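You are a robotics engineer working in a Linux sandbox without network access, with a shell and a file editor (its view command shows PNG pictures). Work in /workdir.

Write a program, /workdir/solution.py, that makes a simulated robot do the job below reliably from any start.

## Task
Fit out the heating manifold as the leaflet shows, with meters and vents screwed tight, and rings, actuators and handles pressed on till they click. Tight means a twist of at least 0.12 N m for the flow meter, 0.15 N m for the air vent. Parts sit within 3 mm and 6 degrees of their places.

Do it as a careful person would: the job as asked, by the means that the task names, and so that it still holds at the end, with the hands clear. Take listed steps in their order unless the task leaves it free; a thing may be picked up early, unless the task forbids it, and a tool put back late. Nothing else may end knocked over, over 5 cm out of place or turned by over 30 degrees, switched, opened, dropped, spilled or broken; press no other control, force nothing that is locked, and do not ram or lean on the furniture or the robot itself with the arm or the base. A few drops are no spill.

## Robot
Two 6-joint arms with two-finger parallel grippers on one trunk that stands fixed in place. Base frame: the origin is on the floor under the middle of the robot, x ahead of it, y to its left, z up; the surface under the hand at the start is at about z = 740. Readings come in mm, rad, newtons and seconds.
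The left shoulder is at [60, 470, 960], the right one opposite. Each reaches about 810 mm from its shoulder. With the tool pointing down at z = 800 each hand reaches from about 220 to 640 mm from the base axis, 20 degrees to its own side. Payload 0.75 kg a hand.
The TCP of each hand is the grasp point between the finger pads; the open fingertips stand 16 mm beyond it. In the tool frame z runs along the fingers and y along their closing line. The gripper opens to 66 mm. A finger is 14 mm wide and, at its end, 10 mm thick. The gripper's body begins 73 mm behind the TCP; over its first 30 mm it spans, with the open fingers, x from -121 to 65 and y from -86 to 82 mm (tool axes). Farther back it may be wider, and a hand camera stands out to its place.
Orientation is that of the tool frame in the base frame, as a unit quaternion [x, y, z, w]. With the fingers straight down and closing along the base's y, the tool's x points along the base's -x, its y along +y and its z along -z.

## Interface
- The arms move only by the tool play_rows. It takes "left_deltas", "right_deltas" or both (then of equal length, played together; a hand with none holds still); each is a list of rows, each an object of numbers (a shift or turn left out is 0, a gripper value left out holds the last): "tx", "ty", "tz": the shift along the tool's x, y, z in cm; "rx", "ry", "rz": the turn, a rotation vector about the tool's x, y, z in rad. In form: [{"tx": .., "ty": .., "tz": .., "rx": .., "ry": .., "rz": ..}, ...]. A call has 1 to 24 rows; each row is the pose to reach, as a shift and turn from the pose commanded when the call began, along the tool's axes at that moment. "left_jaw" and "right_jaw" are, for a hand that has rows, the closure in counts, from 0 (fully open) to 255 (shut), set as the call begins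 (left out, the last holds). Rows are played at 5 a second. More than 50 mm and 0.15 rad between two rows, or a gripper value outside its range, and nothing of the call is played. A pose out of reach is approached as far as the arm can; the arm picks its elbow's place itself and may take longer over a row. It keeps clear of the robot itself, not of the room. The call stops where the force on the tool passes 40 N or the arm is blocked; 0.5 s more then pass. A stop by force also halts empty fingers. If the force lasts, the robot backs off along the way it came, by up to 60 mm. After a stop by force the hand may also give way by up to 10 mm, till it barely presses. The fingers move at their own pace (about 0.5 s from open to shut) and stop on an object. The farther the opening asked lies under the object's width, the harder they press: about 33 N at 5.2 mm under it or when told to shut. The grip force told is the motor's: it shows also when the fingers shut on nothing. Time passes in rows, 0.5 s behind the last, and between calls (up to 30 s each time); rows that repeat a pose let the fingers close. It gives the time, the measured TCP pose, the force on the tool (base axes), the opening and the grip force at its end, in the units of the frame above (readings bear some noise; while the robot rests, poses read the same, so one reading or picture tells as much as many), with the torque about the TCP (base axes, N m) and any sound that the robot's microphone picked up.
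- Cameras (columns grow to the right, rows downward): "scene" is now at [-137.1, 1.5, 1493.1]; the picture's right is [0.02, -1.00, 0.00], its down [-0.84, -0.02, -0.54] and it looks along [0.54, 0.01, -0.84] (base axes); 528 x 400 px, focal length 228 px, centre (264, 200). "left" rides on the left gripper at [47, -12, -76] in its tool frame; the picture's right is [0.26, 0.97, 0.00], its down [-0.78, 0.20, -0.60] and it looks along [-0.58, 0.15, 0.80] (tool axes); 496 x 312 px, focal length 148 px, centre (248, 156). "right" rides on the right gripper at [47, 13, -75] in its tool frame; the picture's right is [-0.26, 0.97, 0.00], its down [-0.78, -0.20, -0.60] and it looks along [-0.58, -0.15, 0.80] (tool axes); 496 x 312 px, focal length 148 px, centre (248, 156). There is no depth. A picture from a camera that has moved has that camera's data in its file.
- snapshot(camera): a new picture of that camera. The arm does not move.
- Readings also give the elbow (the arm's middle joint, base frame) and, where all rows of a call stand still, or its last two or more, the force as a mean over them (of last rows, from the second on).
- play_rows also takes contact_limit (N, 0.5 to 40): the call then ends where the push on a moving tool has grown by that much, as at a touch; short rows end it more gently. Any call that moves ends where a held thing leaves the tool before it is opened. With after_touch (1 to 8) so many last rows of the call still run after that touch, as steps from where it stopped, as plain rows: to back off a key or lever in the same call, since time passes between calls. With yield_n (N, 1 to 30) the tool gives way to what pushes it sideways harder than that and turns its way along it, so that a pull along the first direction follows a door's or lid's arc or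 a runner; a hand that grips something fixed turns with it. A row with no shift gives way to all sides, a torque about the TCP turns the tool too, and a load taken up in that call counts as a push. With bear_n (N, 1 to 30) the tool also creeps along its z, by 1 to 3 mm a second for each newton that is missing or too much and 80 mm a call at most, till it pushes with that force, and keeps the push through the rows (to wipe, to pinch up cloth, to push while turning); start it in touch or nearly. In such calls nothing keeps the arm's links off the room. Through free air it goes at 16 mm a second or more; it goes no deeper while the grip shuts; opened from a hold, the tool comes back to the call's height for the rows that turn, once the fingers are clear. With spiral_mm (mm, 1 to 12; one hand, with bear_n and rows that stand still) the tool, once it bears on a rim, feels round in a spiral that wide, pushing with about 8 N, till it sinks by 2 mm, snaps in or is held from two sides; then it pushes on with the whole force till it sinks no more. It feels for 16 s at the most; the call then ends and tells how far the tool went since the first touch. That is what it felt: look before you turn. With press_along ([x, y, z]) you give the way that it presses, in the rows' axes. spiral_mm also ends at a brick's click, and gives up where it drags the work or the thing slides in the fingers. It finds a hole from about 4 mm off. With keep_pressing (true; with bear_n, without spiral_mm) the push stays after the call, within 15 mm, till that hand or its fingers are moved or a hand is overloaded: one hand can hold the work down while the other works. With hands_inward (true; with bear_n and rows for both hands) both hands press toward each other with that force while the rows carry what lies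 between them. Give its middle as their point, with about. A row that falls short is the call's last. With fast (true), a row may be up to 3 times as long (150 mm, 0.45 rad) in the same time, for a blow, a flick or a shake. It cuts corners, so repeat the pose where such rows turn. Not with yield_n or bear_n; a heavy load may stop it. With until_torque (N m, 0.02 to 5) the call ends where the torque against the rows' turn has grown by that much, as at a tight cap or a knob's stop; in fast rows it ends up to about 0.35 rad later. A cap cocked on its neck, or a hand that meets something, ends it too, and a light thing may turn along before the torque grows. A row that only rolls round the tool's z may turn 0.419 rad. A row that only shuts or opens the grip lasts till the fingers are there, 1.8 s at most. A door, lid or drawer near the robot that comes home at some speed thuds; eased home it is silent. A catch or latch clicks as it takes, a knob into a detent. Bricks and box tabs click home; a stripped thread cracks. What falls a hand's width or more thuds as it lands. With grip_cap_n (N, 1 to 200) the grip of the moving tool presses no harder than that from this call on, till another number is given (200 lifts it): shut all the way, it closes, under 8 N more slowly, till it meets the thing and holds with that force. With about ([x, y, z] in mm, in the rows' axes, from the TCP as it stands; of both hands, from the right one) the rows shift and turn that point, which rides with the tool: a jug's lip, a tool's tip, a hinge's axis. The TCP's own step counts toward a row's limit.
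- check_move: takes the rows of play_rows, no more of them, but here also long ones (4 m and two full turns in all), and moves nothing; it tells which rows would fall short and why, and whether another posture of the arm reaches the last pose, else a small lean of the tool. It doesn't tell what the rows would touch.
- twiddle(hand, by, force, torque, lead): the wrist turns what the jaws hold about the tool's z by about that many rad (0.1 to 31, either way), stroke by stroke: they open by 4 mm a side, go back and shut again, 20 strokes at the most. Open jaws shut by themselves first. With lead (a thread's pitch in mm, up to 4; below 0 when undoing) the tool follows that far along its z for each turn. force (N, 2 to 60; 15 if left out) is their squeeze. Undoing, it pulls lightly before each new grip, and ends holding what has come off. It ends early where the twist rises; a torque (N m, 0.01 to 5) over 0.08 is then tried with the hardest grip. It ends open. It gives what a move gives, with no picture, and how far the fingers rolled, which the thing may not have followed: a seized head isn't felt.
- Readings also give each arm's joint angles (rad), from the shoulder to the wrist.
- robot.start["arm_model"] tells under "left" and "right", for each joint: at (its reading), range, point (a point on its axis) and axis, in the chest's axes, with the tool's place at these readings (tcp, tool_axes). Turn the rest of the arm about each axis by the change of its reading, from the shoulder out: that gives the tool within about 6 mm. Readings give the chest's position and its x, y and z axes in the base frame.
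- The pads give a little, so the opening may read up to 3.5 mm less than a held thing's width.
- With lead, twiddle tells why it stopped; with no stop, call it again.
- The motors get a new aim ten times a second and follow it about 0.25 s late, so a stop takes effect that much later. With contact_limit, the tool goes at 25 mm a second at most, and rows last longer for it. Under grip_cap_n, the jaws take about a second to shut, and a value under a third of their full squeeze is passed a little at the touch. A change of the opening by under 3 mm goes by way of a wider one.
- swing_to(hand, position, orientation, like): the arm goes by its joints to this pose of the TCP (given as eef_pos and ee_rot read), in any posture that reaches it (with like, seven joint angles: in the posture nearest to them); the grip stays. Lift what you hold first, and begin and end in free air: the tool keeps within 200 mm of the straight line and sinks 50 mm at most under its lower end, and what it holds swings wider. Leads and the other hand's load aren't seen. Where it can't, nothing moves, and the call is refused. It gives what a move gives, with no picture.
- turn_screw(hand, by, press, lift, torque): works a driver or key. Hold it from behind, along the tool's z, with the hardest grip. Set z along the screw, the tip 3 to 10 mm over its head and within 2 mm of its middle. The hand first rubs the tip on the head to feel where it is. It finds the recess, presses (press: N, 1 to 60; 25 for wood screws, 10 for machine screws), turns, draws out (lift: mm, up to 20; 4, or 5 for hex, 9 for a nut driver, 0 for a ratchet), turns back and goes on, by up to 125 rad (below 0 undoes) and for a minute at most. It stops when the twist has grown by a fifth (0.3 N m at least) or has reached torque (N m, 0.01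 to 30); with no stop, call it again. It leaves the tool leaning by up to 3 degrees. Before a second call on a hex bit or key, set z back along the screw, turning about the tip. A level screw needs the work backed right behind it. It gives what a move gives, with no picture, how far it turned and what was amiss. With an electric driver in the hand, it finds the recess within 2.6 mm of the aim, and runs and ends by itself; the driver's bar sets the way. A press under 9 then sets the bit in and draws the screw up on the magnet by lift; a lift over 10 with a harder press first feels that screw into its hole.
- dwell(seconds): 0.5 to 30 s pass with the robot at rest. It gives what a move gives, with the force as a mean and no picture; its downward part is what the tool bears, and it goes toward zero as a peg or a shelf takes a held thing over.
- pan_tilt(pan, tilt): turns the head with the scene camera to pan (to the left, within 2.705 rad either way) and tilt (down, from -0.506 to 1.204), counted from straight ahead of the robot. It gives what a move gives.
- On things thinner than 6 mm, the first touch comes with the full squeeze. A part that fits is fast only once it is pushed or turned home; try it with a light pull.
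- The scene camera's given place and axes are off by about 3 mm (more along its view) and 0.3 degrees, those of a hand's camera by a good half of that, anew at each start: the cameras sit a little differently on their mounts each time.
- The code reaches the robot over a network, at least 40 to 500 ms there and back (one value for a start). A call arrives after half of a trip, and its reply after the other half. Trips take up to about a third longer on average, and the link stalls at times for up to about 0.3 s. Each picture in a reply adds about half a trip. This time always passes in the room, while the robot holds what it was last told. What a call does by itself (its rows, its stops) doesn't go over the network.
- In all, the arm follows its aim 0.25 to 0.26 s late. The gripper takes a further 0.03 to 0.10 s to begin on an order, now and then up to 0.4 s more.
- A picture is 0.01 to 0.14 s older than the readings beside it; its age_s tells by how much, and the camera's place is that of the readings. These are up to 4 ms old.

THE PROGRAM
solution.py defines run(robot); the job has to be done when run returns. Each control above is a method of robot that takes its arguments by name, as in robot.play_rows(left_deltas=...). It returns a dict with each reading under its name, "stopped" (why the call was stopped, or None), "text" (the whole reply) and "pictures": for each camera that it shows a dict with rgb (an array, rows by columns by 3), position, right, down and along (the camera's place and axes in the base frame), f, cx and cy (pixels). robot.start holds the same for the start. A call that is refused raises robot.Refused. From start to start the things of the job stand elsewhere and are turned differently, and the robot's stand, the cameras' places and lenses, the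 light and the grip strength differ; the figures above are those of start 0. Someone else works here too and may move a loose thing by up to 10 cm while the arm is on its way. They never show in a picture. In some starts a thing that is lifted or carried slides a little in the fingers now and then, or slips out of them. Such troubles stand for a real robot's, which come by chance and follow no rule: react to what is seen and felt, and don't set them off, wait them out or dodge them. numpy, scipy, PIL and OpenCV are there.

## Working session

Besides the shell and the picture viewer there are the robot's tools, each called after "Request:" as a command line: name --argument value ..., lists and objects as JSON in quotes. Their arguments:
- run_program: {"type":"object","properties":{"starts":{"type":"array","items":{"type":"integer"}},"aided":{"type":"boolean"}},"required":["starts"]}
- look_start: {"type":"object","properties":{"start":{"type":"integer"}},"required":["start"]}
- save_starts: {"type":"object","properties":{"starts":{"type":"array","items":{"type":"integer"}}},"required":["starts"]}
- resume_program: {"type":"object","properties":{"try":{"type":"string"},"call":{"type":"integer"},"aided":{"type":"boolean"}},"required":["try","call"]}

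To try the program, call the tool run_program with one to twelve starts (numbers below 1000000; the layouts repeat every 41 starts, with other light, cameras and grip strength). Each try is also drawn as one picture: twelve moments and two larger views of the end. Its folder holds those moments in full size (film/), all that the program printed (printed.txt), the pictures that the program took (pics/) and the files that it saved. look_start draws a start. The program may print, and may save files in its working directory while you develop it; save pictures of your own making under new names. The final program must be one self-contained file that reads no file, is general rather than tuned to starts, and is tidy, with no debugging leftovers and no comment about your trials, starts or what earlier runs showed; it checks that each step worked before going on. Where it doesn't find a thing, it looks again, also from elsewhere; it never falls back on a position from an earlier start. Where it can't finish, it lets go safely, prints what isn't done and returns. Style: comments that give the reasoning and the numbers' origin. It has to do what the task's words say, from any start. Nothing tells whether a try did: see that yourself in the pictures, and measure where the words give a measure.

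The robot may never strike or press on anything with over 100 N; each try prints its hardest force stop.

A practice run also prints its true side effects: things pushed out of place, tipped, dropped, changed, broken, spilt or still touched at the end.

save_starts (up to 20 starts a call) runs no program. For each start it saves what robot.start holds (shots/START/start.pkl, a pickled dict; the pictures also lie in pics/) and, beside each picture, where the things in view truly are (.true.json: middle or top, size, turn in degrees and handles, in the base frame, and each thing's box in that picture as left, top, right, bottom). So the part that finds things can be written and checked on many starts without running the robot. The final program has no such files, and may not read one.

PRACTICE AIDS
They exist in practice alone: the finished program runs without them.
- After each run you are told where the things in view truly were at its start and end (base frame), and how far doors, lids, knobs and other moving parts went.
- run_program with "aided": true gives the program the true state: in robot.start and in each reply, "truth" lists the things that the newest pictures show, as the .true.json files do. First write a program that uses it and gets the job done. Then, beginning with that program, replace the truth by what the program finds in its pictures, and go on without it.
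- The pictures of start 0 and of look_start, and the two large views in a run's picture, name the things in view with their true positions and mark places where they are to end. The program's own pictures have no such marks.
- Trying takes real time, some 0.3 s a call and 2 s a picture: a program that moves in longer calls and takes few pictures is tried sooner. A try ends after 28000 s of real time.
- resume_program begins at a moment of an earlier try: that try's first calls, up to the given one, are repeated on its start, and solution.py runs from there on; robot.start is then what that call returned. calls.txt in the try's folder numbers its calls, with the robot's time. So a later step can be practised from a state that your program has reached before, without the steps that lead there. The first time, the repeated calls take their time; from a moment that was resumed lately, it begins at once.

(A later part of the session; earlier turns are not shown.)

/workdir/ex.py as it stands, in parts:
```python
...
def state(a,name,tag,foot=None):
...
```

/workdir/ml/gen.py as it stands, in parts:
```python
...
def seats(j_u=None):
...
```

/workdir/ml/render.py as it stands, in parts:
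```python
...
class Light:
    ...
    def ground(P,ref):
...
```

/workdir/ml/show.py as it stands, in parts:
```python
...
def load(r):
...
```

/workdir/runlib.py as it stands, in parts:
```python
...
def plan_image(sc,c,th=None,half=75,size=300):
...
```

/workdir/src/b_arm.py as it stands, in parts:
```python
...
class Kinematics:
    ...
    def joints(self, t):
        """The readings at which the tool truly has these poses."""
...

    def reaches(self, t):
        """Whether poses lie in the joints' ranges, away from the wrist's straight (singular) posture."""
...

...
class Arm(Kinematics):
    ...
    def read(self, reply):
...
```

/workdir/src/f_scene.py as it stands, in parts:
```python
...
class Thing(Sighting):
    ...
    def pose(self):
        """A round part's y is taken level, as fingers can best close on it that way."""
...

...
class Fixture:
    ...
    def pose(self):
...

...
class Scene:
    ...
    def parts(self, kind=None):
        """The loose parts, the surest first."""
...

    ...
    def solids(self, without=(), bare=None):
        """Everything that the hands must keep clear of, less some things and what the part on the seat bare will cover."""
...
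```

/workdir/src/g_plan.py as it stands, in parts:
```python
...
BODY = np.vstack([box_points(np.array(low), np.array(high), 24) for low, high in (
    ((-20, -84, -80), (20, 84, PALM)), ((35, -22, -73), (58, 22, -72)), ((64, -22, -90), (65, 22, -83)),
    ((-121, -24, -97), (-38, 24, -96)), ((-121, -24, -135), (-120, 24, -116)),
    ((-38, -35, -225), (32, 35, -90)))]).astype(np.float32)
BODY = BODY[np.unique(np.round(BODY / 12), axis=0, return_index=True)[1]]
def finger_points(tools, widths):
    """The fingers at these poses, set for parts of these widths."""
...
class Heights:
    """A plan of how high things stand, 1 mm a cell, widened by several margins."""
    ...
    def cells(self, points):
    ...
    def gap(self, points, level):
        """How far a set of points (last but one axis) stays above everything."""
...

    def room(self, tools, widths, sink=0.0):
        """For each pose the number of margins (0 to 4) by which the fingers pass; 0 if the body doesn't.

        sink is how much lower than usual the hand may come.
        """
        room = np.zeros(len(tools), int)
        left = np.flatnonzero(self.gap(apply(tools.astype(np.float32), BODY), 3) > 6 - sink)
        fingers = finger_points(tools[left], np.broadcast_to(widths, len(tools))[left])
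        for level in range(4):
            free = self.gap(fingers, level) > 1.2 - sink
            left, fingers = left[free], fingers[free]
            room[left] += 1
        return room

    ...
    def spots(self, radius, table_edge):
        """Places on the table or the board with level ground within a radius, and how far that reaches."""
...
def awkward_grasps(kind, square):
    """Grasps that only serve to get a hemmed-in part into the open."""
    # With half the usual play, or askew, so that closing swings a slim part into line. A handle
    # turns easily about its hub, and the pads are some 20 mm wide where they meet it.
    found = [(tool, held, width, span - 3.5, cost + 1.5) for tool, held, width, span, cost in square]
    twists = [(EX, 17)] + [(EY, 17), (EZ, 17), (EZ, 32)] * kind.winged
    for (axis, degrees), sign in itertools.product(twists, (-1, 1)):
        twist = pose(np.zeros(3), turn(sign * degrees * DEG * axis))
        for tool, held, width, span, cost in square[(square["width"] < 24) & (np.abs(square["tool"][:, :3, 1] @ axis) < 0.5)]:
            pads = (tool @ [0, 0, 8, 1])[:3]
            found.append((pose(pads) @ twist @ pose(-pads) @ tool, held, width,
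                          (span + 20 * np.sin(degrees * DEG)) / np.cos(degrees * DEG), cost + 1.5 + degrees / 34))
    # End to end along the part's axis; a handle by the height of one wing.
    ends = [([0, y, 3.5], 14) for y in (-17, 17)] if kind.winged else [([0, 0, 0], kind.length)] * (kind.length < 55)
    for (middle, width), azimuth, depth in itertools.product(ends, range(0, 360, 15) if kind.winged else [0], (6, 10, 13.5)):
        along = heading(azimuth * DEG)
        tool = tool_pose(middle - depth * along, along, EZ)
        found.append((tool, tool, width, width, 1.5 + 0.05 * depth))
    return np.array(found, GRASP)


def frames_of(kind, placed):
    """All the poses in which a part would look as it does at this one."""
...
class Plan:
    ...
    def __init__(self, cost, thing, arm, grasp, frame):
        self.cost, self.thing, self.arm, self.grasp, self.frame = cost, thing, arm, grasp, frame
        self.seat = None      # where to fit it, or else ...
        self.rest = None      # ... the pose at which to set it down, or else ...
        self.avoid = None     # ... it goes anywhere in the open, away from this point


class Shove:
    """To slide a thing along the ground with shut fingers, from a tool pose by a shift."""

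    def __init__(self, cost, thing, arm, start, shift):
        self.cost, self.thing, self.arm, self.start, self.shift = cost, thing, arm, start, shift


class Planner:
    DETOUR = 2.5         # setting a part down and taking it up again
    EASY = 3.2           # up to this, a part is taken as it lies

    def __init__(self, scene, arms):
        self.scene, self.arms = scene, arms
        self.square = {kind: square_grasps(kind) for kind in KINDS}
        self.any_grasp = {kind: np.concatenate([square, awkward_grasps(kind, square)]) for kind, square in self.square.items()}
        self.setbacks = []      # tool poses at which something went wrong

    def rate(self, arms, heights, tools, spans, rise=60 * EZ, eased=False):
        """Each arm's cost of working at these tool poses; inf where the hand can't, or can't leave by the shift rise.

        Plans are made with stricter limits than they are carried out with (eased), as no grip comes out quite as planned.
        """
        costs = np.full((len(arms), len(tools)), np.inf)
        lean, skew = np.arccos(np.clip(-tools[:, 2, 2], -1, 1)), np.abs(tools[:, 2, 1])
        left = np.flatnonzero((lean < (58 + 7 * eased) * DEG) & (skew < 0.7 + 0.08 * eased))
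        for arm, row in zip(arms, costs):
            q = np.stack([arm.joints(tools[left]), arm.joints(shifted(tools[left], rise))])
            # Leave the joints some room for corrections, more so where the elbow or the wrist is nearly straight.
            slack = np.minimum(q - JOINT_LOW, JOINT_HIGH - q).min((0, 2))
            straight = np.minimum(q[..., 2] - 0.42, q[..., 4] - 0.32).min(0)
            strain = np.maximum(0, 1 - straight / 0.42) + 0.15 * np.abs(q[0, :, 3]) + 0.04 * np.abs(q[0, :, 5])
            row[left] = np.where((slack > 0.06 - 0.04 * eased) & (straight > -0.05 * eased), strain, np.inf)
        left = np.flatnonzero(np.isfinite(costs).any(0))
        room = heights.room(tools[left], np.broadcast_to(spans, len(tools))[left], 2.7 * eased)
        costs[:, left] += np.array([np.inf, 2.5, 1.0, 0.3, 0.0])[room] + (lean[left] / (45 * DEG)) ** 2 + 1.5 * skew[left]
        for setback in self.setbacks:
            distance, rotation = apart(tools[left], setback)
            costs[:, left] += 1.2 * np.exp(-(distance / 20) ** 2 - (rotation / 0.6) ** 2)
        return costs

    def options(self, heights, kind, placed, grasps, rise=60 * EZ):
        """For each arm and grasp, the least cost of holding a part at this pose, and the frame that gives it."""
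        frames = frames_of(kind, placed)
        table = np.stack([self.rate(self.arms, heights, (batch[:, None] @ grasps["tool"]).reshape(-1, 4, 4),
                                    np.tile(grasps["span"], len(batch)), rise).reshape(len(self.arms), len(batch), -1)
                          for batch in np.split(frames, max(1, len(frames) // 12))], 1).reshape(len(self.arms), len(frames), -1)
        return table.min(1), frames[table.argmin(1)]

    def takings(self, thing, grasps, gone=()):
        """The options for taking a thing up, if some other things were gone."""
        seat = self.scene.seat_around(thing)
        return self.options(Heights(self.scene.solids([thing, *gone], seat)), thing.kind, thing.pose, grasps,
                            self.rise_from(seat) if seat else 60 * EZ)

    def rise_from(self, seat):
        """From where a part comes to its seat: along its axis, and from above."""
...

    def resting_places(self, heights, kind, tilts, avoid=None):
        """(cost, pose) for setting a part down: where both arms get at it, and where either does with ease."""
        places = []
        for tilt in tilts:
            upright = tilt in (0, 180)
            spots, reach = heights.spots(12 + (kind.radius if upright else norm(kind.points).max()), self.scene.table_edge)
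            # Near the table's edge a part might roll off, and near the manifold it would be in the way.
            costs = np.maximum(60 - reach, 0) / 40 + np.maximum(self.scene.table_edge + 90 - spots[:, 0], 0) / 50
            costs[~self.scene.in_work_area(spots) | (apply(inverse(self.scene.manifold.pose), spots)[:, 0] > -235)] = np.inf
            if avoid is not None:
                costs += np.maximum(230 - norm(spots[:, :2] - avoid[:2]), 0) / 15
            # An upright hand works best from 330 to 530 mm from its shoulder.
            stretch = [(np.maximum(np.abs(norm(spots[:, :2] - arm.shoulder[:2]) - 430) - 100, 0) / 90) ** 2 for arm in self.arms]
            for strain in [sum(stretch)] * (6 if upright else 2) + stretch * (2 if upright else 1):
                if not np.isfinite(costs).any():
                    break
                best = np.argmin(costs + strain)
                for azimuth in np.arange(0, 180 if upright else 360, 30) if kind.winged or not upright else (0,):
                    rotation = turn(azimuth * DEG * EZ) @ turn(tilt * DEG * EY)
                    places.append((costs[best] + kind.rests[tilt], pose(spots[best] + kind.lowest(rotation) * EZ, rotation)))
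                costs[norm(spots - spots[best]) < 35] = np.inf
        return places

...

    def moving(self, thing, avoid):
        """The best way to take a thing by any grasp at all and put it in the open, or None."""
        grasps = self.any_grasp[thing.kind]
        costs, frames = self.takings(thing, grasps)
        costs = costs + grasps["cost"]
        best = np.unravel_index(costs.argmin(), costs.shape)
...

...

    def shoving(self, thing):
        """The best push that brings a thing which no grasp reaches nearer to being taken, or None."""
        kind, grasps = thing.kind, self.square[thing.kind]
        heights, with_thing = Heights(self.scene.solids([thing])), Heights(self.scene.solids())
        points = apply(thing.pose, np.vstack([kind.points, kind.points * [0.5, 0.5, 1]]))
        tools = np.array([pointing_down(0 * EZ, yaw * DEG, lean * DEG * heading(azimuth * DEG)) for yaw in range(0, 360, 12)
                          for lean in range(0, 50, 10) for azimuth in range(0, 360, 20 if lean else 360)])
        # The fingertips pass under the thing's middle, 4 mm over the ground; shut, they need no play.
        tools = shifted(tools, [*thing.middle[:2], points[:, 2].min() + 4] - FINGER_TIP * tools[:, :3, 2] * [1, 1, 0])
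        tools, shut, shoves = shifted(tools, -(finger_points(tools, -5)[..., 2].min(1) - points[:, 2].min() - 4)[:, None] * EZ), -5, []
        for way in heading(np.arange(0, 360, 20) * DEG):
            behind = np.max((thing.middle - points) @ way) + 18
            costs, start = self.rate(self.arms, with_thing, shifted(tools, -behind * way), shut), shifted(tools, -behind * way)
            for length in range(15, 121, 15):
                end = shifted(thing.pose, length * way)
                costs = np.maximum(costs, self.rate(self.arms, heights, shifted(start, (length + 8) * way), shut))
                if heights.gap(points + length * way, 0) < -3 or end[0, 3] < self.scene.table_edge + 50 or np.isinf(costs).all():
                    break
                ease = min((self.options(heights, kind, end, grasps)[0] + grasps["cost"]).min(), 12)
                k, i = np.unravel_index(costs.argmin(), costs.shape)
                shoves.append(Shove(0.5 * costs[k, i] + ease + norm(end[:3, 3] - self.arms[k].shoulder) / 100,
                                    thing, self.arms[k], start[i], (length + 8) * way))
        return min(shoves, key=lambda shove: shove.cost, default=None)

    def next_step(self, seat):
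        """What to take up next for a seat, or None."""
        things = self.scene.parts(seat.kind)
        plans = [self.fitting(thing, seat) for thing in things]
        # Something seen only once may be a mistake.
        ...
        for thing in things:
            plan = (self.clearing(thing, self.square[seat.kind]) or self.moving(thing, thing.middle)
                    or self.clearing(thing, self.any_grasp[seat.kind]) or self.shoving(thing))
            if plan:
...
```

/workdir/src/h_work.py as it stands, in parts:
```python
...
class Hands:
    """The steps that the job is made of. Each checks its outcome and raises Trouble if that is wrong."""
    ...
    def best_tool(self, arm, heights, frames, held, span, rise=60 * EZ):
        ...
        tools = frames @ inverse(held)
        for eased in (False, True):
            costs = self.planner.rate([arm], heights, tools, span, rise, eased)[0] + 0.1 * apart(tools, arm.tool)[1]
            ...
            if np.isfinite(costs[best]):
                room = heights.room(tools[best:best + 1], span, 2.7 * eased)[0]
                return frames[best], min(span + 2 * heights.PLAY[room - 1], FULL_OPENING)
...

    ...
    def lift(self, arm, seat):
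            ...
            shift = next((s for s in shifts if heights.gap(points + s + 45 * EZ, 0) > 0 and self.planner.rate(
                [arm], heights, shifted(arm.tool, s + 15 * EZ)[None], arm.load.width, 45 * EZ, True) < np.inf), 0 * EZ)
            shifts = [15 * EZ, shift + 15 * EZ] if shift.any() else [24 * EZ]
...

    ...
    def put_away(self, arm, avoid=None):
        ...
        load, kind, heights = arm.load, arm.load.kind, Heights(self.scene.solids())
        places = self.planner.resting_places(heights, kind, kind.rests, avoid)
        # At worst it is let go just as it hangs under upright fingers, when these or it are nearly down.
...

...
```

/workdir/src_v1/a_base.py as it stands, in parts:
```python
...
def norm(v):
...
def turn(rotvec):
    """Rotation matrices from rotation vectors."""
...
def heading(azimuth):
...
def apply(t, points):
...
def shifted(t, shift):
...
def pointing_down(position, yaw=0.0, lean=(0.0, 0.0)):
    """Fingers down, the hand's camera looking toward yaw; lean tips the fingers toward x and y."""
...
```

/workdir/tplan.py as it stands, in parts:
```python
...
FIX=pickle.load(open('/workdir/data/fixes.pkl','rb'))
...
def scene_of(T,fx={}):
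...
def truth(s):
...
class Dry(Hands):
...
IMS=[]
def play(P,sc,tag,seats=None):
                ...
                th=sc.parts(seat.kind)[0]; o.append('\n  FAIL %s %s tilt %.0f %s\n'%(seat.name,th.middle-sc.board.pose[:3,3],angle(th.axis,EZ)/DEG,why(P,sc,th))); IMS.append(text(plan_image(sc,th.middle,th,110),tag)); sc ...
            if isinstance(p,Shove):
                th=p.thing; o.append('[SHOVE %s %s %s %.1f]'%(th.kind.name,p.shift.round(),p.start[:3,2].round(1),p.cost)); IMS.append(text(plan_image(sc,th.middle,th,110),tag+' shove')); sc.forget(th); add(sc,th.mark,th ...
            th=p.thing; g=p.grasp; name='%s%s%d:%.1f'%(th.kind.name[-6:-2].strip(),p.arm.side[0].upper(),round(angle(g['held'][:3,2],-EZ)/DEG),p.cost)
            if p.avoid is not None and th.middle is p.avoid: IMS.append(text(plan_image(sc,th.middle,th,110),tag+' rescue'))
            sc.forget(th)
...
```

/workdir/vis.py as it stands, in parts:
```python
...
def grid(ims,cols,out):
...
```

View /workdir/v/a.png

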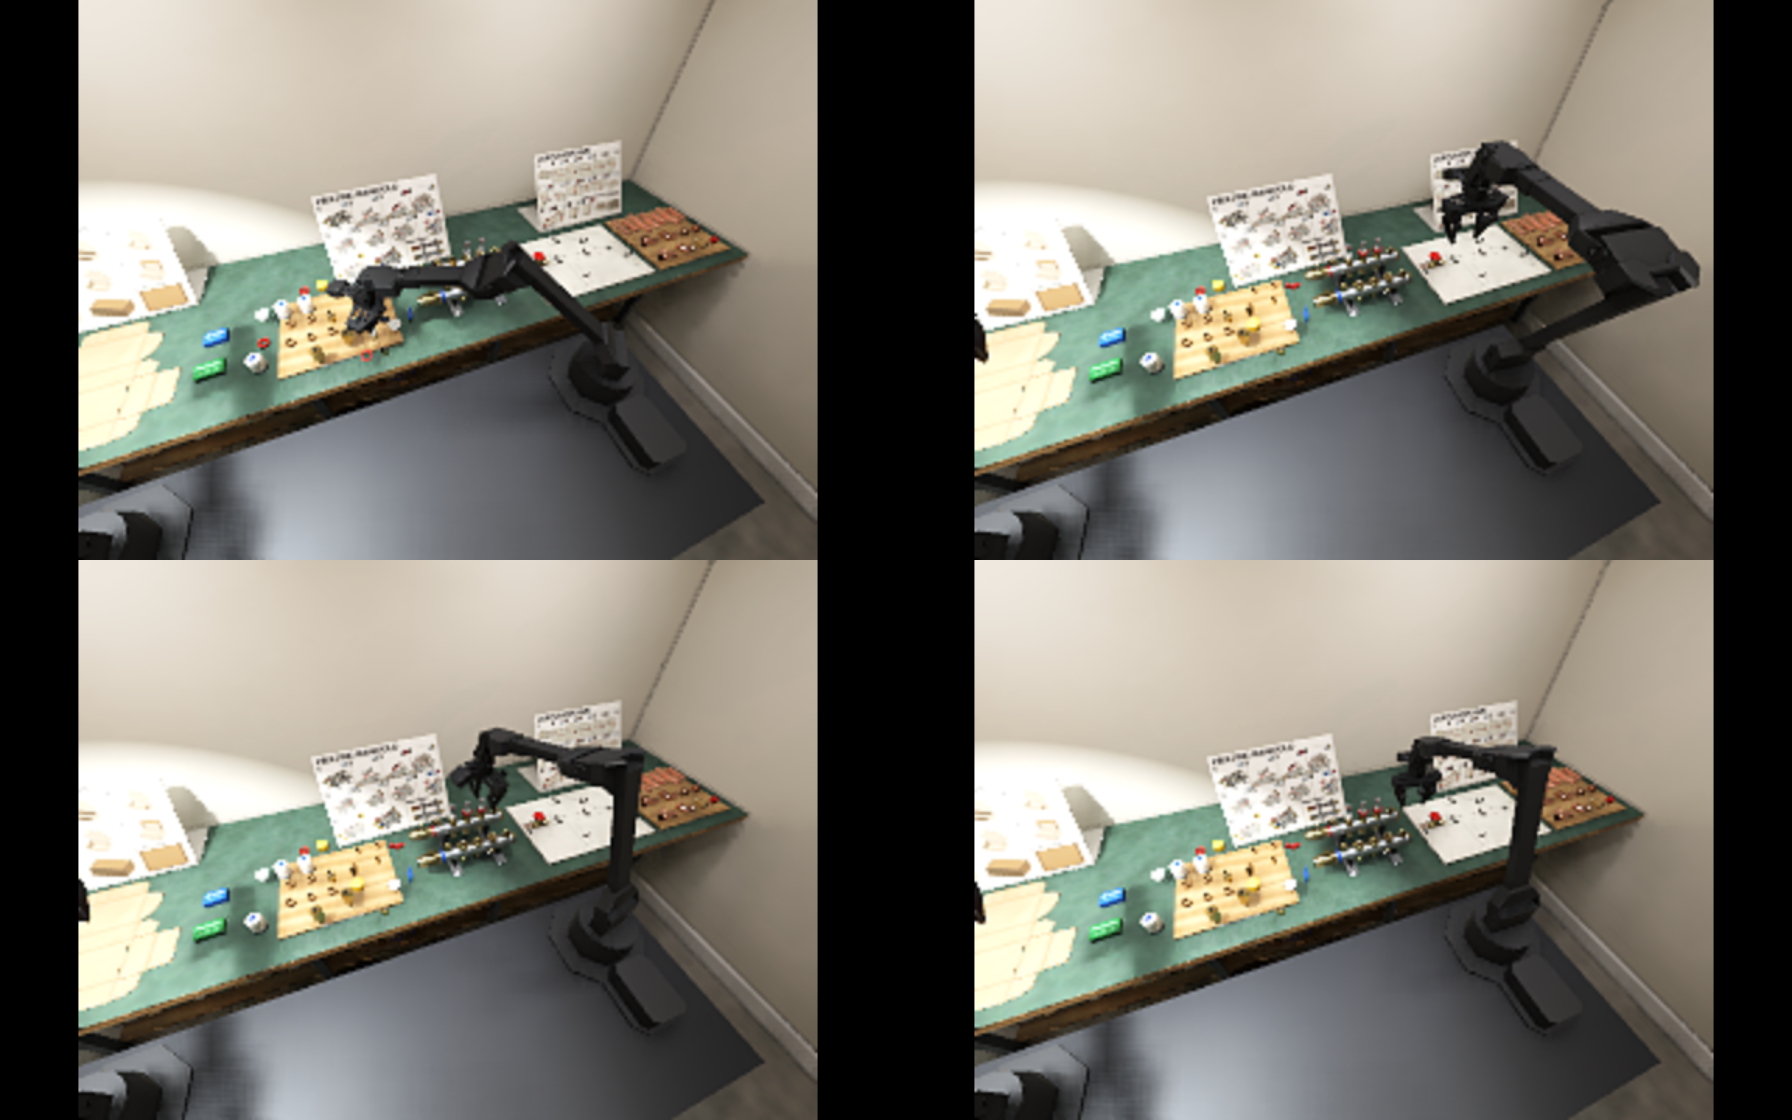

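```bash
cd /workdir; python - <<'E'
s=open('src/g_plan.py').read()
old=s[s.index('    def shoving(self, thing):'):s.index('    def next_step(self, seat):')]
new='''    def shoving(self, thing):
        """The best push that brings a thing which no grasp reaches nearer to being taken, or None."""
        kind, grasps, shut = thing.kind, self.square[thing.kind], -5      # shut fingers need no play
        heights, alone = Heights(self.scene.solids([thing])), Heights(apply(thing.pose, kind.solids))
        points = apply(thing.pose, np.vstack([kind.points, kind.points * [0.5, 0.5, 1]]))
        tools = np.array([pointing_down(0 * EZ, yaw * DEG, lean * DEG * heading(azimuth * DEG)) for yaw in range(0, 360, 12)
                          for lean in range(0, 51, 10) for azimuth in range(0, 360, 20 if lean else 360)])
        # The fingertips stand at the thing's middle, 4 mm over the ground.
        tips = FINGER_TIP * tools[:, :3, 2] * [1, 1, 0] + finger_points(tools, shut)[..., 2].min(1)[:, None] * EZ
        tools, shoves = shifted(tools, [*thing.middle[:2], points[:, 2].min() + 4] - tips), []
        for way in heading(np.arange(0, 360, 20) * DEG):
            # They come down just behind it, and go on till it has slid by some length.
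            backs = np.arange(10, 80, 4)
            clear = np.array([alone.gap(finger_points(shifted(tools, -back * way), shut), 1) > 1 for back in backs])
            starts, costs = shifted(tools, -backs[clear.argmax(0), None] * way), 0
            for length in range(0, 121, 15):
                end = shifted(thing.pose, length * way)
                costs = np.maximum(costs, self.rate(self.arms, heights, shifted(starts, (length + 5 * (length > 0)) * way), shut))
                if heights.gap(points + length * way, 0) < -3 or end[0, 3] < self.scene.table_edge + 50 or np.isinf(costs).all():
                    break
                ease = min((self.options(heights, kind, end, grasps)[0] + grasps["cost"]).min(), 12)
                k, i = np.unravel_index(costs.argmin(), costs.shape)
                nearer = norm(thing.middle - self.arms[k].shoulder) - norm(end[:3, 3] - self.arms[k].shoulder)
                if length and (ease < 12 or nearer > 0):
                    shoves.append(Shove(0.5 * costs[k, i] + ease - nearer / 100, thing, self.arms[k], starts[i], (length + 5) * way))
        return min(shoves, key=lambda shove: shove.cost, default=None)

'''
s=s.replace(old,new); open('src/g_plan.py','w').write(s)
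E
sed -i 's/8\*unit(p.shift)/5*unit(p.shift)/' tplan.py
python tplan.py 107 118
```

```text
{'flow meter': (696, 2226), 'lock ring': (369, 741), 'valve insert': (359, 1439), 'actuator': (370, 743), 'air vent': (555, 1110), 'thermometer': (456, 991), 'blue handle': (1913, 12130), 'red handle': (1913, 12130), 'inlet cap': (370, 743)} 1.4562834740000001
107 [501.5  95. ] 39s .>.>..>. [CLEAR tuatL8:0.0+0>0]  [CLEAR tuatL16:0.1+0>0] >..>.>.>.>.>....>. handR32:3.4.  
  FAIL red handle on the red bar at -153 [  91.5  -203.     10.25] tilt 0 lean 9188 reach 2336 body 667 fingers 1060 reach+body 0 reach+fingers 24 body+fingers 219 all 0
  et cR48:8.6>90 . et cL40:4.6. 
118 [451.5  95. ] 31s .>.>...>.>.>.>..>.>....>. 
  FAIL blue handle on the blue bar at -153 [ 104.5  -200.     10.25] tilt 0 lean 9188 reach 3473 body 206 fingers 1096 reach+body 1 reach+fingers 196 body+fingers 43 all 0
 >. et cR56:4.3.  et cL32:3.3. 
```

```bash
cd /workdir; cat > t42.py <<'E'
from tplan import *
for s in (107,118):
    arms,T=truth(s); sc=scene_of(T,FIX[s])
    if s==107: P=Planner(sc,arms)
    P.scene,P.arms=sc,arms
    th=min([t for t in sc.parts() if t.kind.winged],key=lambda t:norm(t.middle[:2]-sc.board.state[:2]-[100,-200]))
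    sc.things=[t for t in sc.things if t is th or not t.kind]
    tools = np.array([pointing_down(0 * EZ, yaw * DEG, lean * DEG * heading(azimuth * DEG)) for yaw in range(0, 360, 12) for lean in range(0, 58, 8) for azimuth in range(0, 360, 20 if lean else 360)])
    tips = FINGER_TIP * tools[:, :3, 2] * [1, 1, 0] + finger_points(tools, -5)[..., 2].min(1)[:, None] * EZ
    for full in(0,1):
        for st in sc.seats[:16]: st.filled=bool(full)
        H=Heights(sc.solids([th])); im=plan_image(sc,th.middle,th,125,500)
        for dx in range(-60,61,10):
            for dy in range(-60,41,10):
                p=th.middle*[1,1,0]+[dx,dy,744]; n=np.isfinite(P.rate(arms,H,shifted(tools,p-tips),-5)).any(0).sum()
                cv2.circle(im,(250-2*dy,250-2*dx),int(1+np.log2(n+1)*.8),(0,255,0) if n else (255,0,0),-1)
        IMS.append(im)
grid(IMS,2,'v/fail.png')
E
python t42.py
```

```text
(no output)
```

View /workdir/v/fail.png

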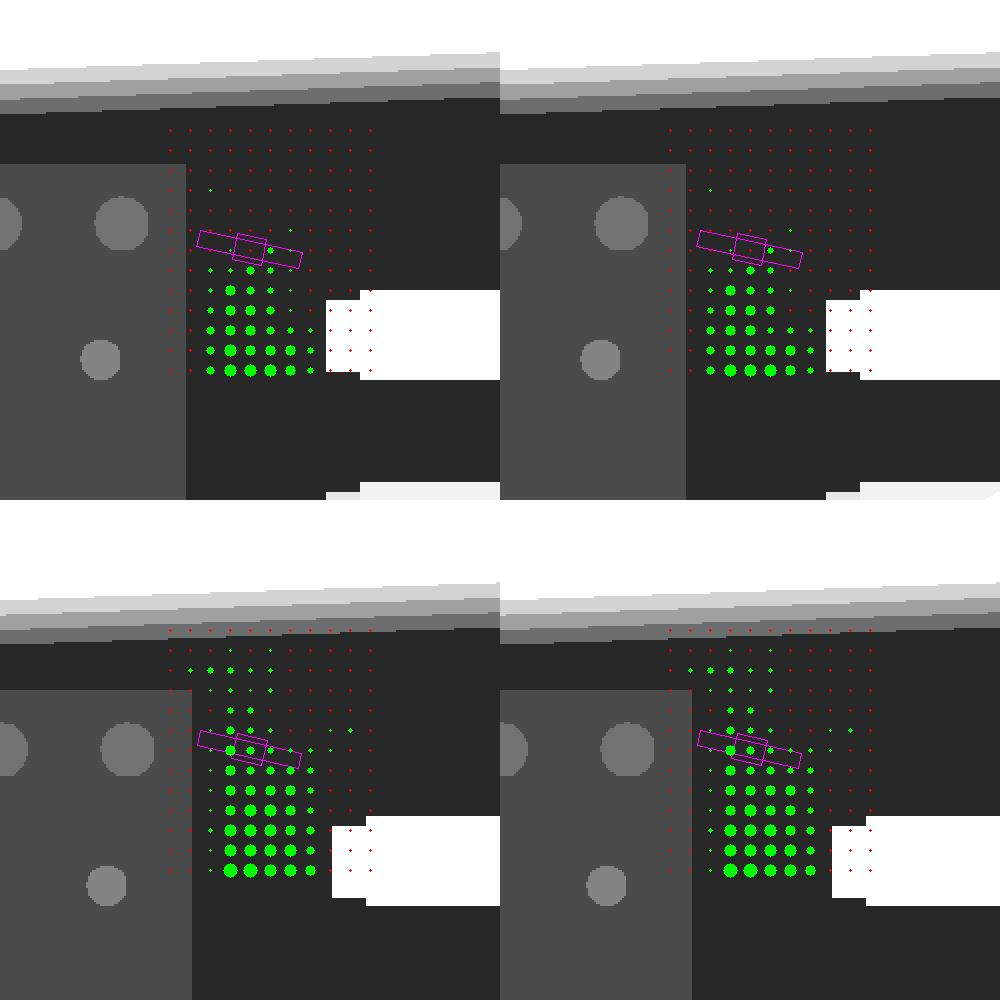

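```bash
cd /workdir; python - <<'E'
s=open('src/g_plan.py').read()
old=s[s.index('    # With half the usual play, or askew'):s.index('    # End to end along the part')]
new='''    # With half the usual play, or askew, so that closing swings a slim part into line; a light
    # handle gives way the most.
    found = [(tool, held, width, span - 3.5, cost + 1.5) for tool, held, width, span, cost in square]
    slim = square[square["width"] < 24]
    for tip, swivel in itertools.product((0, -17, 17, -28, 28), (0, -17, 17)) if kind.winged else ((-17, 0), (17, 0)):
        askew = np.hypot(tip, swivel) * DEG
        twist = pose(8 * EZ) @ pose(np.zeros(3), turn([tip * DEG, 0, swivel * DEG])) @ pose(-8 * EZ)
        # The pads meet the part over some 16 mm, which takes that much more opening.
        found += [(tool @ twist, held, width, (span + 16 * np.sin(askew)) / np.cos(askew), cost + 1.5 + 2 * askew)
                  for tool, held, width, span, cost in slim if askew]
'''
s=s.replace(old,new); open('src/g_plan.py','w').write(s)
E
python t40.py
```

```text
107 [ 593.   -108.    750.25] [0.21 0.98 0.  ] [array([ 60., 470., 960.]), array([  60., -470.,  960.])] [np.float64(786.2397853072559), np.float64(644.3081560868216)] [501.5  95.    0. ]
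lean 16516 reach 3876 body 1151 fingers 1114 reach+body 6 reach+fingers 30 body+fingers 214 all 1
sq inf (np.int64(0), np.int64(0)) [0.12 0.57 0.81] [-0.98  0.21  0.  ]
any inf (np.int64(0), np.int64(0)) [0.12 0.57 0.81] [-0.98  0.21  0.  ]
alone lean 16516 reach 3876 body 1174 fingers 1114 reach+body 6 reach+fingers 30 body+fingers 216 all 1
sq inf (np.int64(0), np.int64(0)) [0.12 0.57 0.81] [-0.98  0.21  0.  ]
any inf (np.int64(0), np.int64(0)) [0.12 0.57 0.81] [-0.98  0.21  0.  ]
118 [ 556.   -105.    750.25] [0.22 0.97 0.  ] [array([ 60., 470., 960.]), array([  60., -470.,  960.])] [np.float64(759.3688168472551), np.float64(615.8254622861903)] [451.5  95.    0. ]
lean 16516 reach 5162 body 23 fingers 1112 reach+body 6 reach+fingers 230 body+fingers 11 all 2
sq inf (np.int64(0), np.int64(0)) [0.13 0.57 0.81] [-0.97  0.22  0.  ]
any 6.924266115911433 (np.int64(1), np.int64(17207)) [ 0.41 -0.28 -0.87] [0.91 0.2  0.37]
alone lean 16516 reach 5162 body 874 fingers 1112 reach+body 68 reach+fingers 230 body+fingers 87 all 12
sq inf (np.int64(0), np.int64(0)) [0.13 0.57 0.81] [-0.97  0.22  0.  ]
any 5.035665450828876 (np.int64(1), np.int64(7689)) [ 0.25 -0.2  -0.95] [ 0.94 -0.18  0.29]
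```

```bash
cd /workdir; cat > t41.py <<'E'
from tplan import *
for s in (107,118):
    arms,T=truth(s); sc=scene_of(T,FIX[s])
    if s==107: P=Planner(sc,arms)
    P.scene,P.arms=sc,arms
    th=min([t for t in sc.parts() if t.kind.winged],key=lambda t:norm(t.middle[:2]-sc.board.state[:2]-[100,-200]))
    sc.things=[t for t in sc.things if t is th or not t.kind]
    for st in sc.seats[:16]: st.filled=True
    kind=th.kind; H=Heights(sc.solids([th])); g=P.any_grasp[kind]; F=frames_of(kind,th.pose); T=(F[:,None]@g['tool']).reshape(-1,4,4); W=np.tile(g['span'],len(F))
    m=(-T[:,2,2]>np.cos(58*DEG))&(np.abs(T[:,2,1])<.7); T,W=T[m],W[m]; r=np.any([a.reaches(T) for a in P.arms],0); T,W=T[r],W[r]
    b=H.gap(apply(T,BODY),3); b1=H.gap(apply(T,BODY),1); f=H.gap(finger_points(T,W),0)
    for i in np.argsort(-np.minimum(b1-3,f-1.2))[:10]:
        pts=apply(T[i],BODY); gp=pts[:,2]-.1*H.plans[1].take(H.cells(pts)); j=gp.argmin()
        fp=finger_points(T[i:i+1],W[i:i+1])[0]; gf=fp[:,2]-.1*H.plans[0].take(H.cells(fp)); k=gf.argmin()
        print(s,'b %.1f b1 %.1f f %.1f'%(b[i],b1[i],f[i]),(T[i,:3,3]-th.middle).round(),T[i,:3,2],T[i,:3,1],round(W[i]),BODY[j],(pts[j]-th.middle).round(),'|',FINGERS[k],(fp[k]-th.middle).round(),arms[1].joints(T[i])[2:],arms[1].joints(shifted(T[i],60*EZ))[2])
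E
python t41.py
```

```text
107 b 7.0 b1 7.0 f 3.9 [ -8. -18.  19.] [ 0.43 -0.22 -0.87] [ 0.88 -0.12  0.46] 18 [-121.   24.  -97.] [ -54. -117.  132.] | [  7.  -13.5  16. ] [-19. -12.  -6.] [ 0.72 -0.52  1.13  2.66] 0.6980112878500847
107 b 3.5 b1 3.5 f 0.4 [ -8. -18.  15.] [ 0.43 -0.22 -0.87] [ 0.88 -0.12  0.46] 18 [-121.   24.  -97.] [ -54. -117.  128.] | [  7.  -13.5  16. ] [-19. -12. -10.] [ 0.72 -0.52  1.13  2.66] 0.7064532097039049
107 b 3.0 b1 3.0 f -0.1 [ -8. -18.  15.] [ 0.43 -0.22 -0.87] [ 0.88 -0.12  0.46] 18 [-121.   24.  -97.] [ -54. -117.  128.] | [  7.  -13.5  16. ] [-19. -12. -10.] [ 0.71 -0.52  1.13  2.66] 0.7017928222606967
107 b -1.0 b1 1.1 f 3.9 [ 1. 21. 19.] [ 0.47 -0.03 -0.88] [0.88 0.1  0.46] 20 [-100.25    0.    -97.  ] [-37. -76. 112.] | [  7.  -13.5  16. ] [-13.  25.  -6.] [ 0.7  -0.41  0.98  2.38] 0.6741119233066943
107 b 10.0 b1 11.0 f -0.8 [-3.  2. 16.] [ 0.44 -0.15 -0.89] [0.89 0.16 0.42] 26 [-100.25    0.    -97.  ] [-38. -82. 122.] | [  7.  -13.5  16. ] [-21.   2. -11.] [ 0.64 -0.47  1.11  2.34] 0.6168857961908348
107 b 9.4 b1 10.5 f -1.4 [-3.  2. 15.] [ 0.44 -0.15 -0.89] [0.89 0.16 0.42] 26 [-100.25    0.    -97.  ] [-38. -81. 121.] | [  7.  -13.5  16. ] [-20.   2. -12.] [ 0.63 -0.47  1.11  2.34] 0.611243689214174
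107 b -10.1 b1 0.1 f 3.9 [ -8. -18.  19.] [ 0.43 -0.22 -0.87] [-0.88  0.12 -0.46] 18 [ 58.   0. -73.] [-51. -58.  91.] | [-7.  13.5 16. ] [-19. -12.  -6.] [ 0.72 -0.52  1.13 -0.48] 0.6980112878500847
107 b 0.6 b1 0.6 f -2.6 [ -8. -19.  12.] [ 0.43 -0.22 -0.87] [ 0.88 -0.12  0.46] 18 [-121.   24.  -97.] [ -54. -118.  125.] | [  7.  -13.5  16. ] [-19. -13. -13.] [ 0.72 -0.52  1.12  2.67] 0.7133735135011
107 b -0.5 b1 -0.5 f -3.6 [ -8. -18.  11.] [ 0.43 -0.22 -0.87] [ 0.88 -0.12  0.46] 18 [-121.   24.  -97.] [ -54. -117.  124.] | [  7.  -13.5  16. ] [-19. -12. -14.] [ 0.72 -0.52  1.12  2.67] 0.7098698834124743
107 b 7.0 b1 8.0 f -3.8 [-4.  1. 13.] [ 0.44 -0.15 -0.89] [0.89 0.16 0.42] 26 [-100.25    0.    -97.  ] [-38. -82. 119.] | [  7.  -13.5  16. ] [-21.   1. -14.] [ 0.64 -0.47  1.1   2.34] 0.6253856306043608
118 b 15.0 b1 24.0 f 7.0 [ -6. -18.  19.] [ 0.24 -0.24 -0.94] [ 0.83 -0.44  0.33] 16 [-79.5  24.  -97. ] [-49. -74. 126.] | [  7.  -13.5  16. ] [-17.  -6.  -3.] [ 0.63 -0.35  1.34  2.89] 0.581182907628966
118 b -15.8 b1 7.2 f 4.5 [-2.  1. 16.] [ 0.28 -0.07 -0.96] [ 0.93 -0.22  0.29] 18 [-100.25    0.    -97.  ] [-52. -91. 109.] | [ -7.  -13.5  16. ] [-20.  -2.  -6.] [ 0.81 -0.27  1.1   2.62] 0.7738913869914108
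118 b 2.5 b1 7.0 f 4.1 [ -8. -17.  19.] [ 0.41 -0.28 -0.87] [-0.91 -0.2  -0.37] 20 [ 58.  22. -73.] [-53. -55.  93.] | [-7.  13.5 16. ] [-23. -19.  -6.] [ 0.86 -0.56  1.16 -0.72] 0.847978444979203
118 b 16.7 b1 16.7 f 4.1 [ -8. -17.  19.] [ 0.41 -0.28 -0.87] [0.91 0.2  0.37] 20 [-100.25  -24.    -97.  ] [-62. -89. 127.] | [  7.  -13.5  16. ] [-23. -19.  -6.] [ 0.86 -0.56  1.16  2.43] 0.8479784449792025
118 b -16.3 b1 6.7 f 4.0 [-2.  1. 16.] [ 0.28 -0.07 -0.96] [ 0.93 -0.22  0.29] 18 [-100.25    0.    -97.  ] [-52. -91. 108.] | [ -7.  -13.5  16. ] [-20.  -2.  -6.] [ 0.81 -0.27  1.09  2.62] 0.7744620436697226
118 b 18.6 b1 25.9 f 3.9 [-2.  2. 16.] [ 0.26 -0.15 -0.95] [0.96 0.11 0.25] 21 [-79.5 -24.  -97. ] [-45. -64. 117.] | [  7.  -13.5  16. ] [-22.   3.  -6.] [ 0.59 -0.3   1.28  2.28] 0.5433069765923076
118 b 7.0 b1 7.0 f 3.9 [ -8. -18.  19.] [ 0.43 -0.23 -0.87] [ 0.88 -0.13  0.46] 18 [-121.   24.  -97.] [ -56. -116.  132.] | [  7.  -13.5  16. ] [-19. -12.  -6.] [ 0.96 -0.56  1.06  2.79] 0.9504453606735914
118 b -8.3 b1 12.2 f 3.8 [ 4. 17. 19.] [ 0.06  0.27 -0.96] [-1.   -0.06 -0.08] 13 [ 20. -84. -73.] [ 84. -17.  91.] | [ -7.  -13.5  16. ] [24. 29.  8.] [ 0.69  0.21  1.13 -1.12] 0.6467529648591968
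118 b -8.3 b1 12.2 f 3.8 [ 4. 17. 19.] [ 0.06  0.27 -0.96] [1.   0.06 0.08] 13 [-20.  84. -73.] [ 84. -17.  91.] | [ 7.  13.5 16. ] [24. 29.  8.] [0.69 0.21 1.13 2.02] 0.6467529648591968
118 b 11.5 b1 20.5 f 3.6 [ -7. -18.  16.] [ 0.24 -0.24 -0.94] [ 0.83 -0.44  0.33] 16 [-79.5  24.  -97. ] [-49. -75. 122.] | [  7.  -13.5  16. ] [-17.  -6.  -7.] [ 0.63 -0.35  1.33  2.89] 0.5934914729964796
```

```bash
cd /workdir; cp src/g_plan.py old/g_plan_shove.py; python - <<'E'
s=open('src/g_plan.py').read()
s=s.replace(s[s.index('    def shoving(self, thing):'):s.index('    def next_step(self, seat):')],'')
s=s.replace(s[s.index('class Shove:'):s.index('class Planner:')],'')
s=s.replace(''' or self.shoving(thing))''',''' or self.moving(thing, thing.middle, eased=1))''')
s=s.replace('''    def room(self, tools, widths, sink=0.0):
        """For each pose the number of margins (0 to 4) by which the fingers pass; 0 if the body doesn't.

        sink is how much lower than usual the hand may come.
        """
        room = np.zeros(len(tools), int)
        left = np.flatnonzero(self.gap(apply(tools.astype(np.float32), BODY), 3) > 6 - sink)
''','''    def room(self, tools, widths, eased=0):
        """For each pose the number of margins (0 to 4) by which the fingers pass; 0 if the body doesn't.

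        The more the limits are eased (0 to 2), the closer the hand may come to things.
        """
        room = np.zeros(len(tools), int)
        left = np.flatnonzero(self.gap(apply(tools.astype(np.float32), BODY), 3 - eased) > 6 - 2.7 * eased)
''')
s=s.replace('''free = self.gap(fingers, level) > 1.2 - sink''','''free = self.gap(fingers, level) > (1.2, -1.5, -2.5)[eased]''')
s=s.replace('''rise=60 * EZ, eased=False):''','''rise=60 * EZ, eased=0):''')
s=s.replace('''(lean < (58 + 7 * eased) * DEG) & (skew < 0.7 + 0.08 * eased)''','''(lean < (58 + 5 * eased) * DEG) & (skew < 0.7 + 0.05 * eased)''')
s=s.replace('''(slack > 0.06 - 0.04 * eased) & (straight > -0.05 * eased)''','''(slack > 0.06 - 0.028 * eased) & (straight > -0.04 * eased)''')
s=s.replace('''[left], 2.7 * eased)''','''[left], eased)''')
s=s.replace('''    def options(self, heights, kind, placed, grasps, rise=60 * EZ):''','''    def options(self, heights, kind, placed, grasps, rise=60 * EZ, eased=0):''')
s=s.replace('''np.tile(grasps["span"], len(batch)), rise).reshape(len(self.arms), len(batch), -1)''','''np.tile(grasps["span"], len(batch)), rise, eased).reshape(len(self.arms), len(batch), -1)''')
s=s.replace('''    def takings(self, thing, grasps, gone=()):''','''    def takings(self, thing, grasps, gone=(), eased=0):''')
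s=s.replace('''self.rise_from(seat) if seat else 60 * EZ)

    def rise_from''','''self.rise_from(seat) if seat else 60 * EZ, eased)

    def rise_from''')
s=s.replace('''    def moving(self, thing, avoid):''','''    def moving(self, thing, avoid, eased=0):''')
s=s.replace('''costs, frames = self.takings(thing, grasps)
        costs = costs''','''costs, frames = self.takings(thing, grasps, eased=eased)
        costs = costs''')
open('src/g_plan.py','w').write(s)
s=open('src/h_work.py').read()
s=s.replace('for eased in (False, True):','for eased in range(3):').replace('span, 2.7 * eased)[0]','span, eased)[0]').replace('45 * EZ, True) < np.inf','45 * EZ, 1) < np.inf')
open('src/h_work.py','w').write(s)
s=open('tplan.py').read()
s=s.replace(s[s.index("            if isinstance(p,Shove):"):s.index("            th=p.thing; g=p.grasp;")],'')
open('tplan.py','w').write(s)
E
python -c "
import pickle;d=pickle.load(open('shots/0/start.pkl','rb'));print(d['arm_model']['right']['range'])" 2>&1 | tail -1
timeout 560 python tplan.py 107 118 106 121 123 116 100 113 119 101 103 112
```

```text
[[-3.05433, 3.05433], [-1.81514, 1.22173], [0.0, 0.0], [0.03491, 3.10669], [-3.05433, 3.05433], [-1.8326, 2.19911], [-3.05433, 3.05433]]
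{'flow meter': (696, 2226), 'lock ring': (369, 741), 'valve insert': (359, 1439), 'actuator': (370, 743), 'air vent': (555, 1110), 'thermometer': (456, 991), 'blue handle': (1913, 23010), 'red handle': (1913, 23010), 'inlet cap': (370, 743)} 1.98028431
107 [501.5  95. ] 39s .>.>..>. [CLEAR tuatL8:0.0+0>0]  [CLEAR tuatL16:0.1+0>0] >..>.>.>.>.>....>. handR32:3.4.  [RESCUE handR8:7.0+10>0] . et cR48:8.6>90 . et cL40:4.6. 
118 [451.5  95. ] 36s .>.>...>.>.>.>..>.>....>. [RESCUE handR8:6.1+10>0] .>. et cR56:4.3.  et cL32:3.3. 
106 [451.5 145. ] 38s >.>. [CLEAR r veR0:0.0+0>0]  metR96:12.2>95  metR48:3.3. >.>. [CLEAR tuatL0:0.0+0>0] >..>.>.>.>.>.. r veR48:3.3. ...>...Traceback (most recent call last):
  File "/workdir/tplan.py", line 60, in <module>
    P.scene,P.arms=sc,arms; o=play(P,sc,str(s))
                              ~~~~^^^^^^^^^^^^^
  File "/workdir/tplan.py", line 48, in play
    p.arm.load=Load(th.kind,inverse(g['held']),g['width']); D.put_away(p.arm,p.avoid); p.rest=D.rest
                                                            ~~~~~~~~~~^^^^^^^^^^^^^^^
  File "/workdir/src/h_work.py", line 257, in put_away
    raise Trouble("there is no place for the %s" % kind.name)
a_base.Trouble: there is no place for the blue handle
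```

```bash
cd /workdir; cat > t43.py <<'E'
from tplan import *
import traceback
s=106
arms,T=truth(s); sc=scene_of(T,FIX[s]); P=Planner(sc,arms)
for st in sc.seats[:16]: st.filled=True
sc.things=[t for t in sc.things if not t.kind or t.mark>=6]
p=P.next_step(sc.seats[16]); print(p.cost,p.thing.middle,p.thing.axis,p.avoid,p.grasp)
H=Heights(sc.solids()); pl=P.resting_places(H,p.thing.kind,p.thing.kind.rests,p.avoid); print(len(pl),[ (round(c,1),r[:3,3].round()) for c,r in pl[:3]])
IMS.append(plan_image(sc,p.thing.middle,p.thing,300,600)); grid(IMS,1,'v/fail.png')
print(p.thing.kind.rests, sc.table_edge)
E
python t43.py; tail -1 ml/d1.log
```

```text
0.1527830477484821 [371.    22.   764.25] [0. 0. 1.] None ([[-2.1988368209359574e-16, -1.0000000000000002, 3.090263621886923e-17, -3.3992899840756146e-16], [-0.9902680687415704, 2.2204460492503136e-16, 0.13917310096006547, -1.5309041105607197], [-0.13917310096006547, 0.0, -0.9902680687415704, 12.392948756157272], [0.0, 0.0, 0.0, 1.0]], [[-2.1988368209359574e-16, -1.0000000000000002, 3.090263621886923e-17, -3.3992899840756146e-16], [-0.9902680687415704, 2.2204460492503136e-16, 0.13917310096006547, -1.5309041105607197], [-0.13917310096006547, 0.0, -0.9902680687415704, 12.392948756157272], [0.0, 0.0, 0.0, 1.0]], 13.0, 13.0, 0.0)
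168 [(np.float64(0.4), array([424.,  18., 764.])), (np.float64(0.4), array([424.,  18., 764.])), (np.float64(0.4), array([424.,  18., 764.]))]
21000 1925 heat 1.130 fp 1.347 |R 4.2% 2.27 7.9 13.1 |S 7.2% 2.62 9.9 30.2 |M 8.8% 3.22 12.5 0.0  VAL heat 0.821 fp 0.866 |R 4.1% 2.08 8.6 11.4 |S 11.1% 2.42 8.3 32.0 |M 5.3% 2.66 12.4 0.0Traceback (most recent call last):
  File "/workdir/t43.py", line 9, in <module>
    IMS.append(plan_image(sc,p.thing.middle,p.thing,300,600)); grid(IMS,1,'v/fail.png')
               ~~~~~~~~~~^^^^^^^^^^^^^^^^^^^^^^^^^^^^^^^^^^^
  File "/workdir/runlib.py", line 30, in plan_image
    H=Heights(sc.solids([th])); k=(np.array(c[:2])-H.CORNER).astype(int); im=np.clip((H.plans[0][k[0]-half:k[0]+half,k[1]-half:k[1]+half]/10-740)*2.5+40,0,255).astype('u1'); im=cv2.cvtColor(cv2.resize(im,(size,size),interpolation=0),cv2.COLOR_GRAY2RGB)
                                                                                                                                                                                              ~~~~~~~~~~^^^^^^^^^^^^^^^^^^^^^^^^^^^^^^^^
cv2.error: OpenCV(4.12.0) /io/opencv/modules/imgproc/src/resize.cpp:4208: error: (-215:Assertion failed) !ssize.empty() in function 'resize'
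```

```bash
cd /workdir; cat > t43.py <<'E'
from tplan import *
import traceback
s=121
arms,T=truth(s); sc=scene_of(T,FIX[s]); P=Planner(sc,arms)
def put_away(self,arm,avoid=None):
    try: Hands.put_away(self,arm,avoid)
    except Trouble:
        load=arm.load; kind=load.kind; H=Heights(sc.solids()); pl=P.resting_places(H,kind,kind.rests,avoid); print(len(pl),load.pose,load.width,avoid,arm.side,[(round(c,1),r[:3,3].round()) for c,r in pl[::12]])
        cv2.imwrite('v/fail.png',plan_image(sc,np.array([420,0,0]),None,300,600)); raise
Dry.put_away=put_away
print(play(P,sc,''))
E
python t43.py 2>&1 | head -30
```

```text
168 [[ 0.   1.   0.  17. ]
 [ 0.   0.   1.  -3.5]
 [ 1.   0.   0.  13.5]
 [ 0.   0.   0.   1. ]] 14.0 [338.   -48.   746.75] right [(np.float64(0.6), array([364., 178., 764.])), (np.float64(0.4), array([364., 214., 764.])), (np.float64(6.0), array([448.,  50., 764.])), (np.float64(0.0), array([380., 378., 750.])), (np.float64(0.0), array([416., 378., 750.])), (np.float64(2.6), array([364., 178., 760.])), (np.float64(4.9), array([364., 142., 760.])), (np.float64(2.0), array([380., 378., 746.])), (np.float64(2.4), array([364., 214., 760.])), (np.float64(4.6), array([364., 178., 764.])), (np.float64(4.4), array([364., 214., 764.])), (np.float64(10.0), array([448.,  50., 764.])), (np.float64(4.0), array([380., 378., 750.])), (np.float64(4.0), array([416., 378., 750.]))]
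Traceback (most recent call last):
  File "/workdir/t43.py", line 11, in <module>
    print(play(P,sc,''))
          ~~~~^^^^^^^^^
  File "/workdir/tplan.py", line 48, in play
    p.arm.load=Load(th.kind,inverse(g['held']),g['width']); D.put_away(p.arm,p.avoid); p.rest=D.rest
                                                            ~~~~~~~~~~^^^^^^^^^^^^^^^
  File "/workdir/t43.py", line 6, in put_away
    try: Hands.put_away(self,arm,avoid)
         ~~~~~~~~~~~~~~^^^^^^^^^^^^^^^^
  File "/workdir/src/h_work.py", line 257, in put_away
    raise Trouble("there is no place for the %s" % kind.name)
a_base.Trouble: there is no place for the blue handle
```

```bash
cd /workdir; python - <<'E'
s=open('src/g_plan.py').read()
s=s.replace('''    def resting_places(self, heights, kind, tilts, avoid=None):
        """(cost, pose) for setting a part down: where both arms get at it, and where either does with ease."""''','''    def resting_places(self, heights, kind, tilts, arm=None, avoid=None):
        """(cost, pose) for setting a part down, maybe by a given arm: where both get at it, and where either does with ease."""''')
s=s.replace('''            if avoid is not None:
                costs += np.maximum(230''','''            if arm:
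                costs += np.maximum(norm(spots[:, :2] - arm.shoulder[:2]) - 560, 0) / 3
            if avoid is not None:
                costs += np.maximum(230''')
s=s.replace('''np.abs(norm(spots[:, :2] - arm.shoulder[:2]) - 430) - 100, 0) / 90) ** 2 for arm in self.arms]''','''np.abs(norm(spots[:, :2] - a.shoulder[:2]) - 430) - 100, 0) / 90) ** 2 for a in self.arms]''')
s=s.replace('''def moving(self, thing, avoid, eased=0):''','''def moving(self, thing, avoid=None, eased=0):''')
s=s.replace('self.moving(thing, thing.middle, eased=1)','self.moving(thing, eased=1)').replace('self.moving(thing, thing.middle)','self.moving(thing)')
s=s.replace('''# ... it goes anywhere in the open, away from this point''','''# ... it goes anywhere in the open, maybe away from this point''')
open('src/g_plan.py','w').write(s)
s=open('src/h_work.py').read()
s=s.replace('kind.rests, avoid)','kind.rests, arm, avoid)')
open('src/h_work.py','w').write(s)
s=open('tplan.py').read()
s=s.replace('p.avoid is not None and th.middle is p.avoid','p.seat is None and p.rest is None and p.avoid is None').replace('th.middle is p.avoid','p.avoid is None')
open('tplan.py','w').write(s)
E
timeout 570 python tplan.py 121 123 116 100 113 119 101 103 112 102 104 105 108 109 2>&1 | tail -n +2
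```

```text
121 [451.5 145. ] 32s .. metL104:7.7>95 .>.>. 
  FAIL lock ring on the red bar at -50 [  94.5  -187.      6.25] tilt 0 lean 15048 reach 3668 body 2256 fingers 158 reach+body 28 reach+fingers 12 body+fingers 68 all 0
 >.>.>..>.>..>... [RESCUE handR90:2.3+0>90] >.>...
123 [451.5  45. ] 27s ....>.>.>.>.>.>.>.>....>...> et cR56:3.5.  et cR136:6.4>90 .
116 [501.5  45. ] 32s .>. metR56:4.5. .>.>.>.>. [CLEAR tuatL8:0.0+0>0]  inseL112:11.1>81 >.>.>.>......>. et cR64:3.3. >.
100 [401.5  95. ] 45s .>. [RESCUE metR104:1.7+0>104]  metL104:10.9>95 >..>.>.>.>.>..>.>.>.>...>.>. et cL40:3.3. .
113 [451.5  95. ] 37s .>.>.>.>.>..>. inseL80:9.4>81 >.>.>.>......>. et cR56:4.3. .
119 [451.5 145. ] 33s .. metL104:9.9>95 ...>.>.>.>.>.>.>..>.>.. [RESCUE handL90:2.4+0>90] >.>.>. [RESCUE et cL40:3.9+0>0] .
101 [401.5  95. ] 33s ..>.>.>.>..>.>..>. tuatL96:6.9>90 .. r veR112:8.1>87 .... [RESCUE handL8:5.5+8>0] . et cL40:3.4. .
103 [501.5 145. ] 32s ..>.>.>.>.>.>.>.>.>.>.>.>... 
  FAIL blue handle on the blue bar at -153 [ 118.5  -192.     10.25] tilt 0 lean 16516 reach 1336 body 811 fingers 842 reach+body 0 reach+fingers 10 body+fingers 154 all 0
 >. et cL56:8.5>90  et cR72:4.0. .
112 [451.5 145. ] 26s ..>..>.>.>.>.>..>.>..>.... [RESCUE handL90:2.6+0>90] >...
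102 [451.5  45. ] 29s ..>.>.>.>.>.>.>......>.>..>. et cR56:3.5. >.
104 [451.5  95. ] 24s ...>.>.>..>.>..>.>..>..>..>. et cR56:4.3. .
105 [451.5 145. ] 22s .>.>...>... [CLEAR tuatL24:0.3+0>0] >..>.>......>...
108 [451.5 145. ] 32s .>.>.>.>.>.>.>.>.>.>.>..>.... handR8:5.0. . et cL40:4.0. 
109 [451.5  -5. ] 28s .>.>...>.>.>.>..>.>....>. handR96:12.3>90 >....
```

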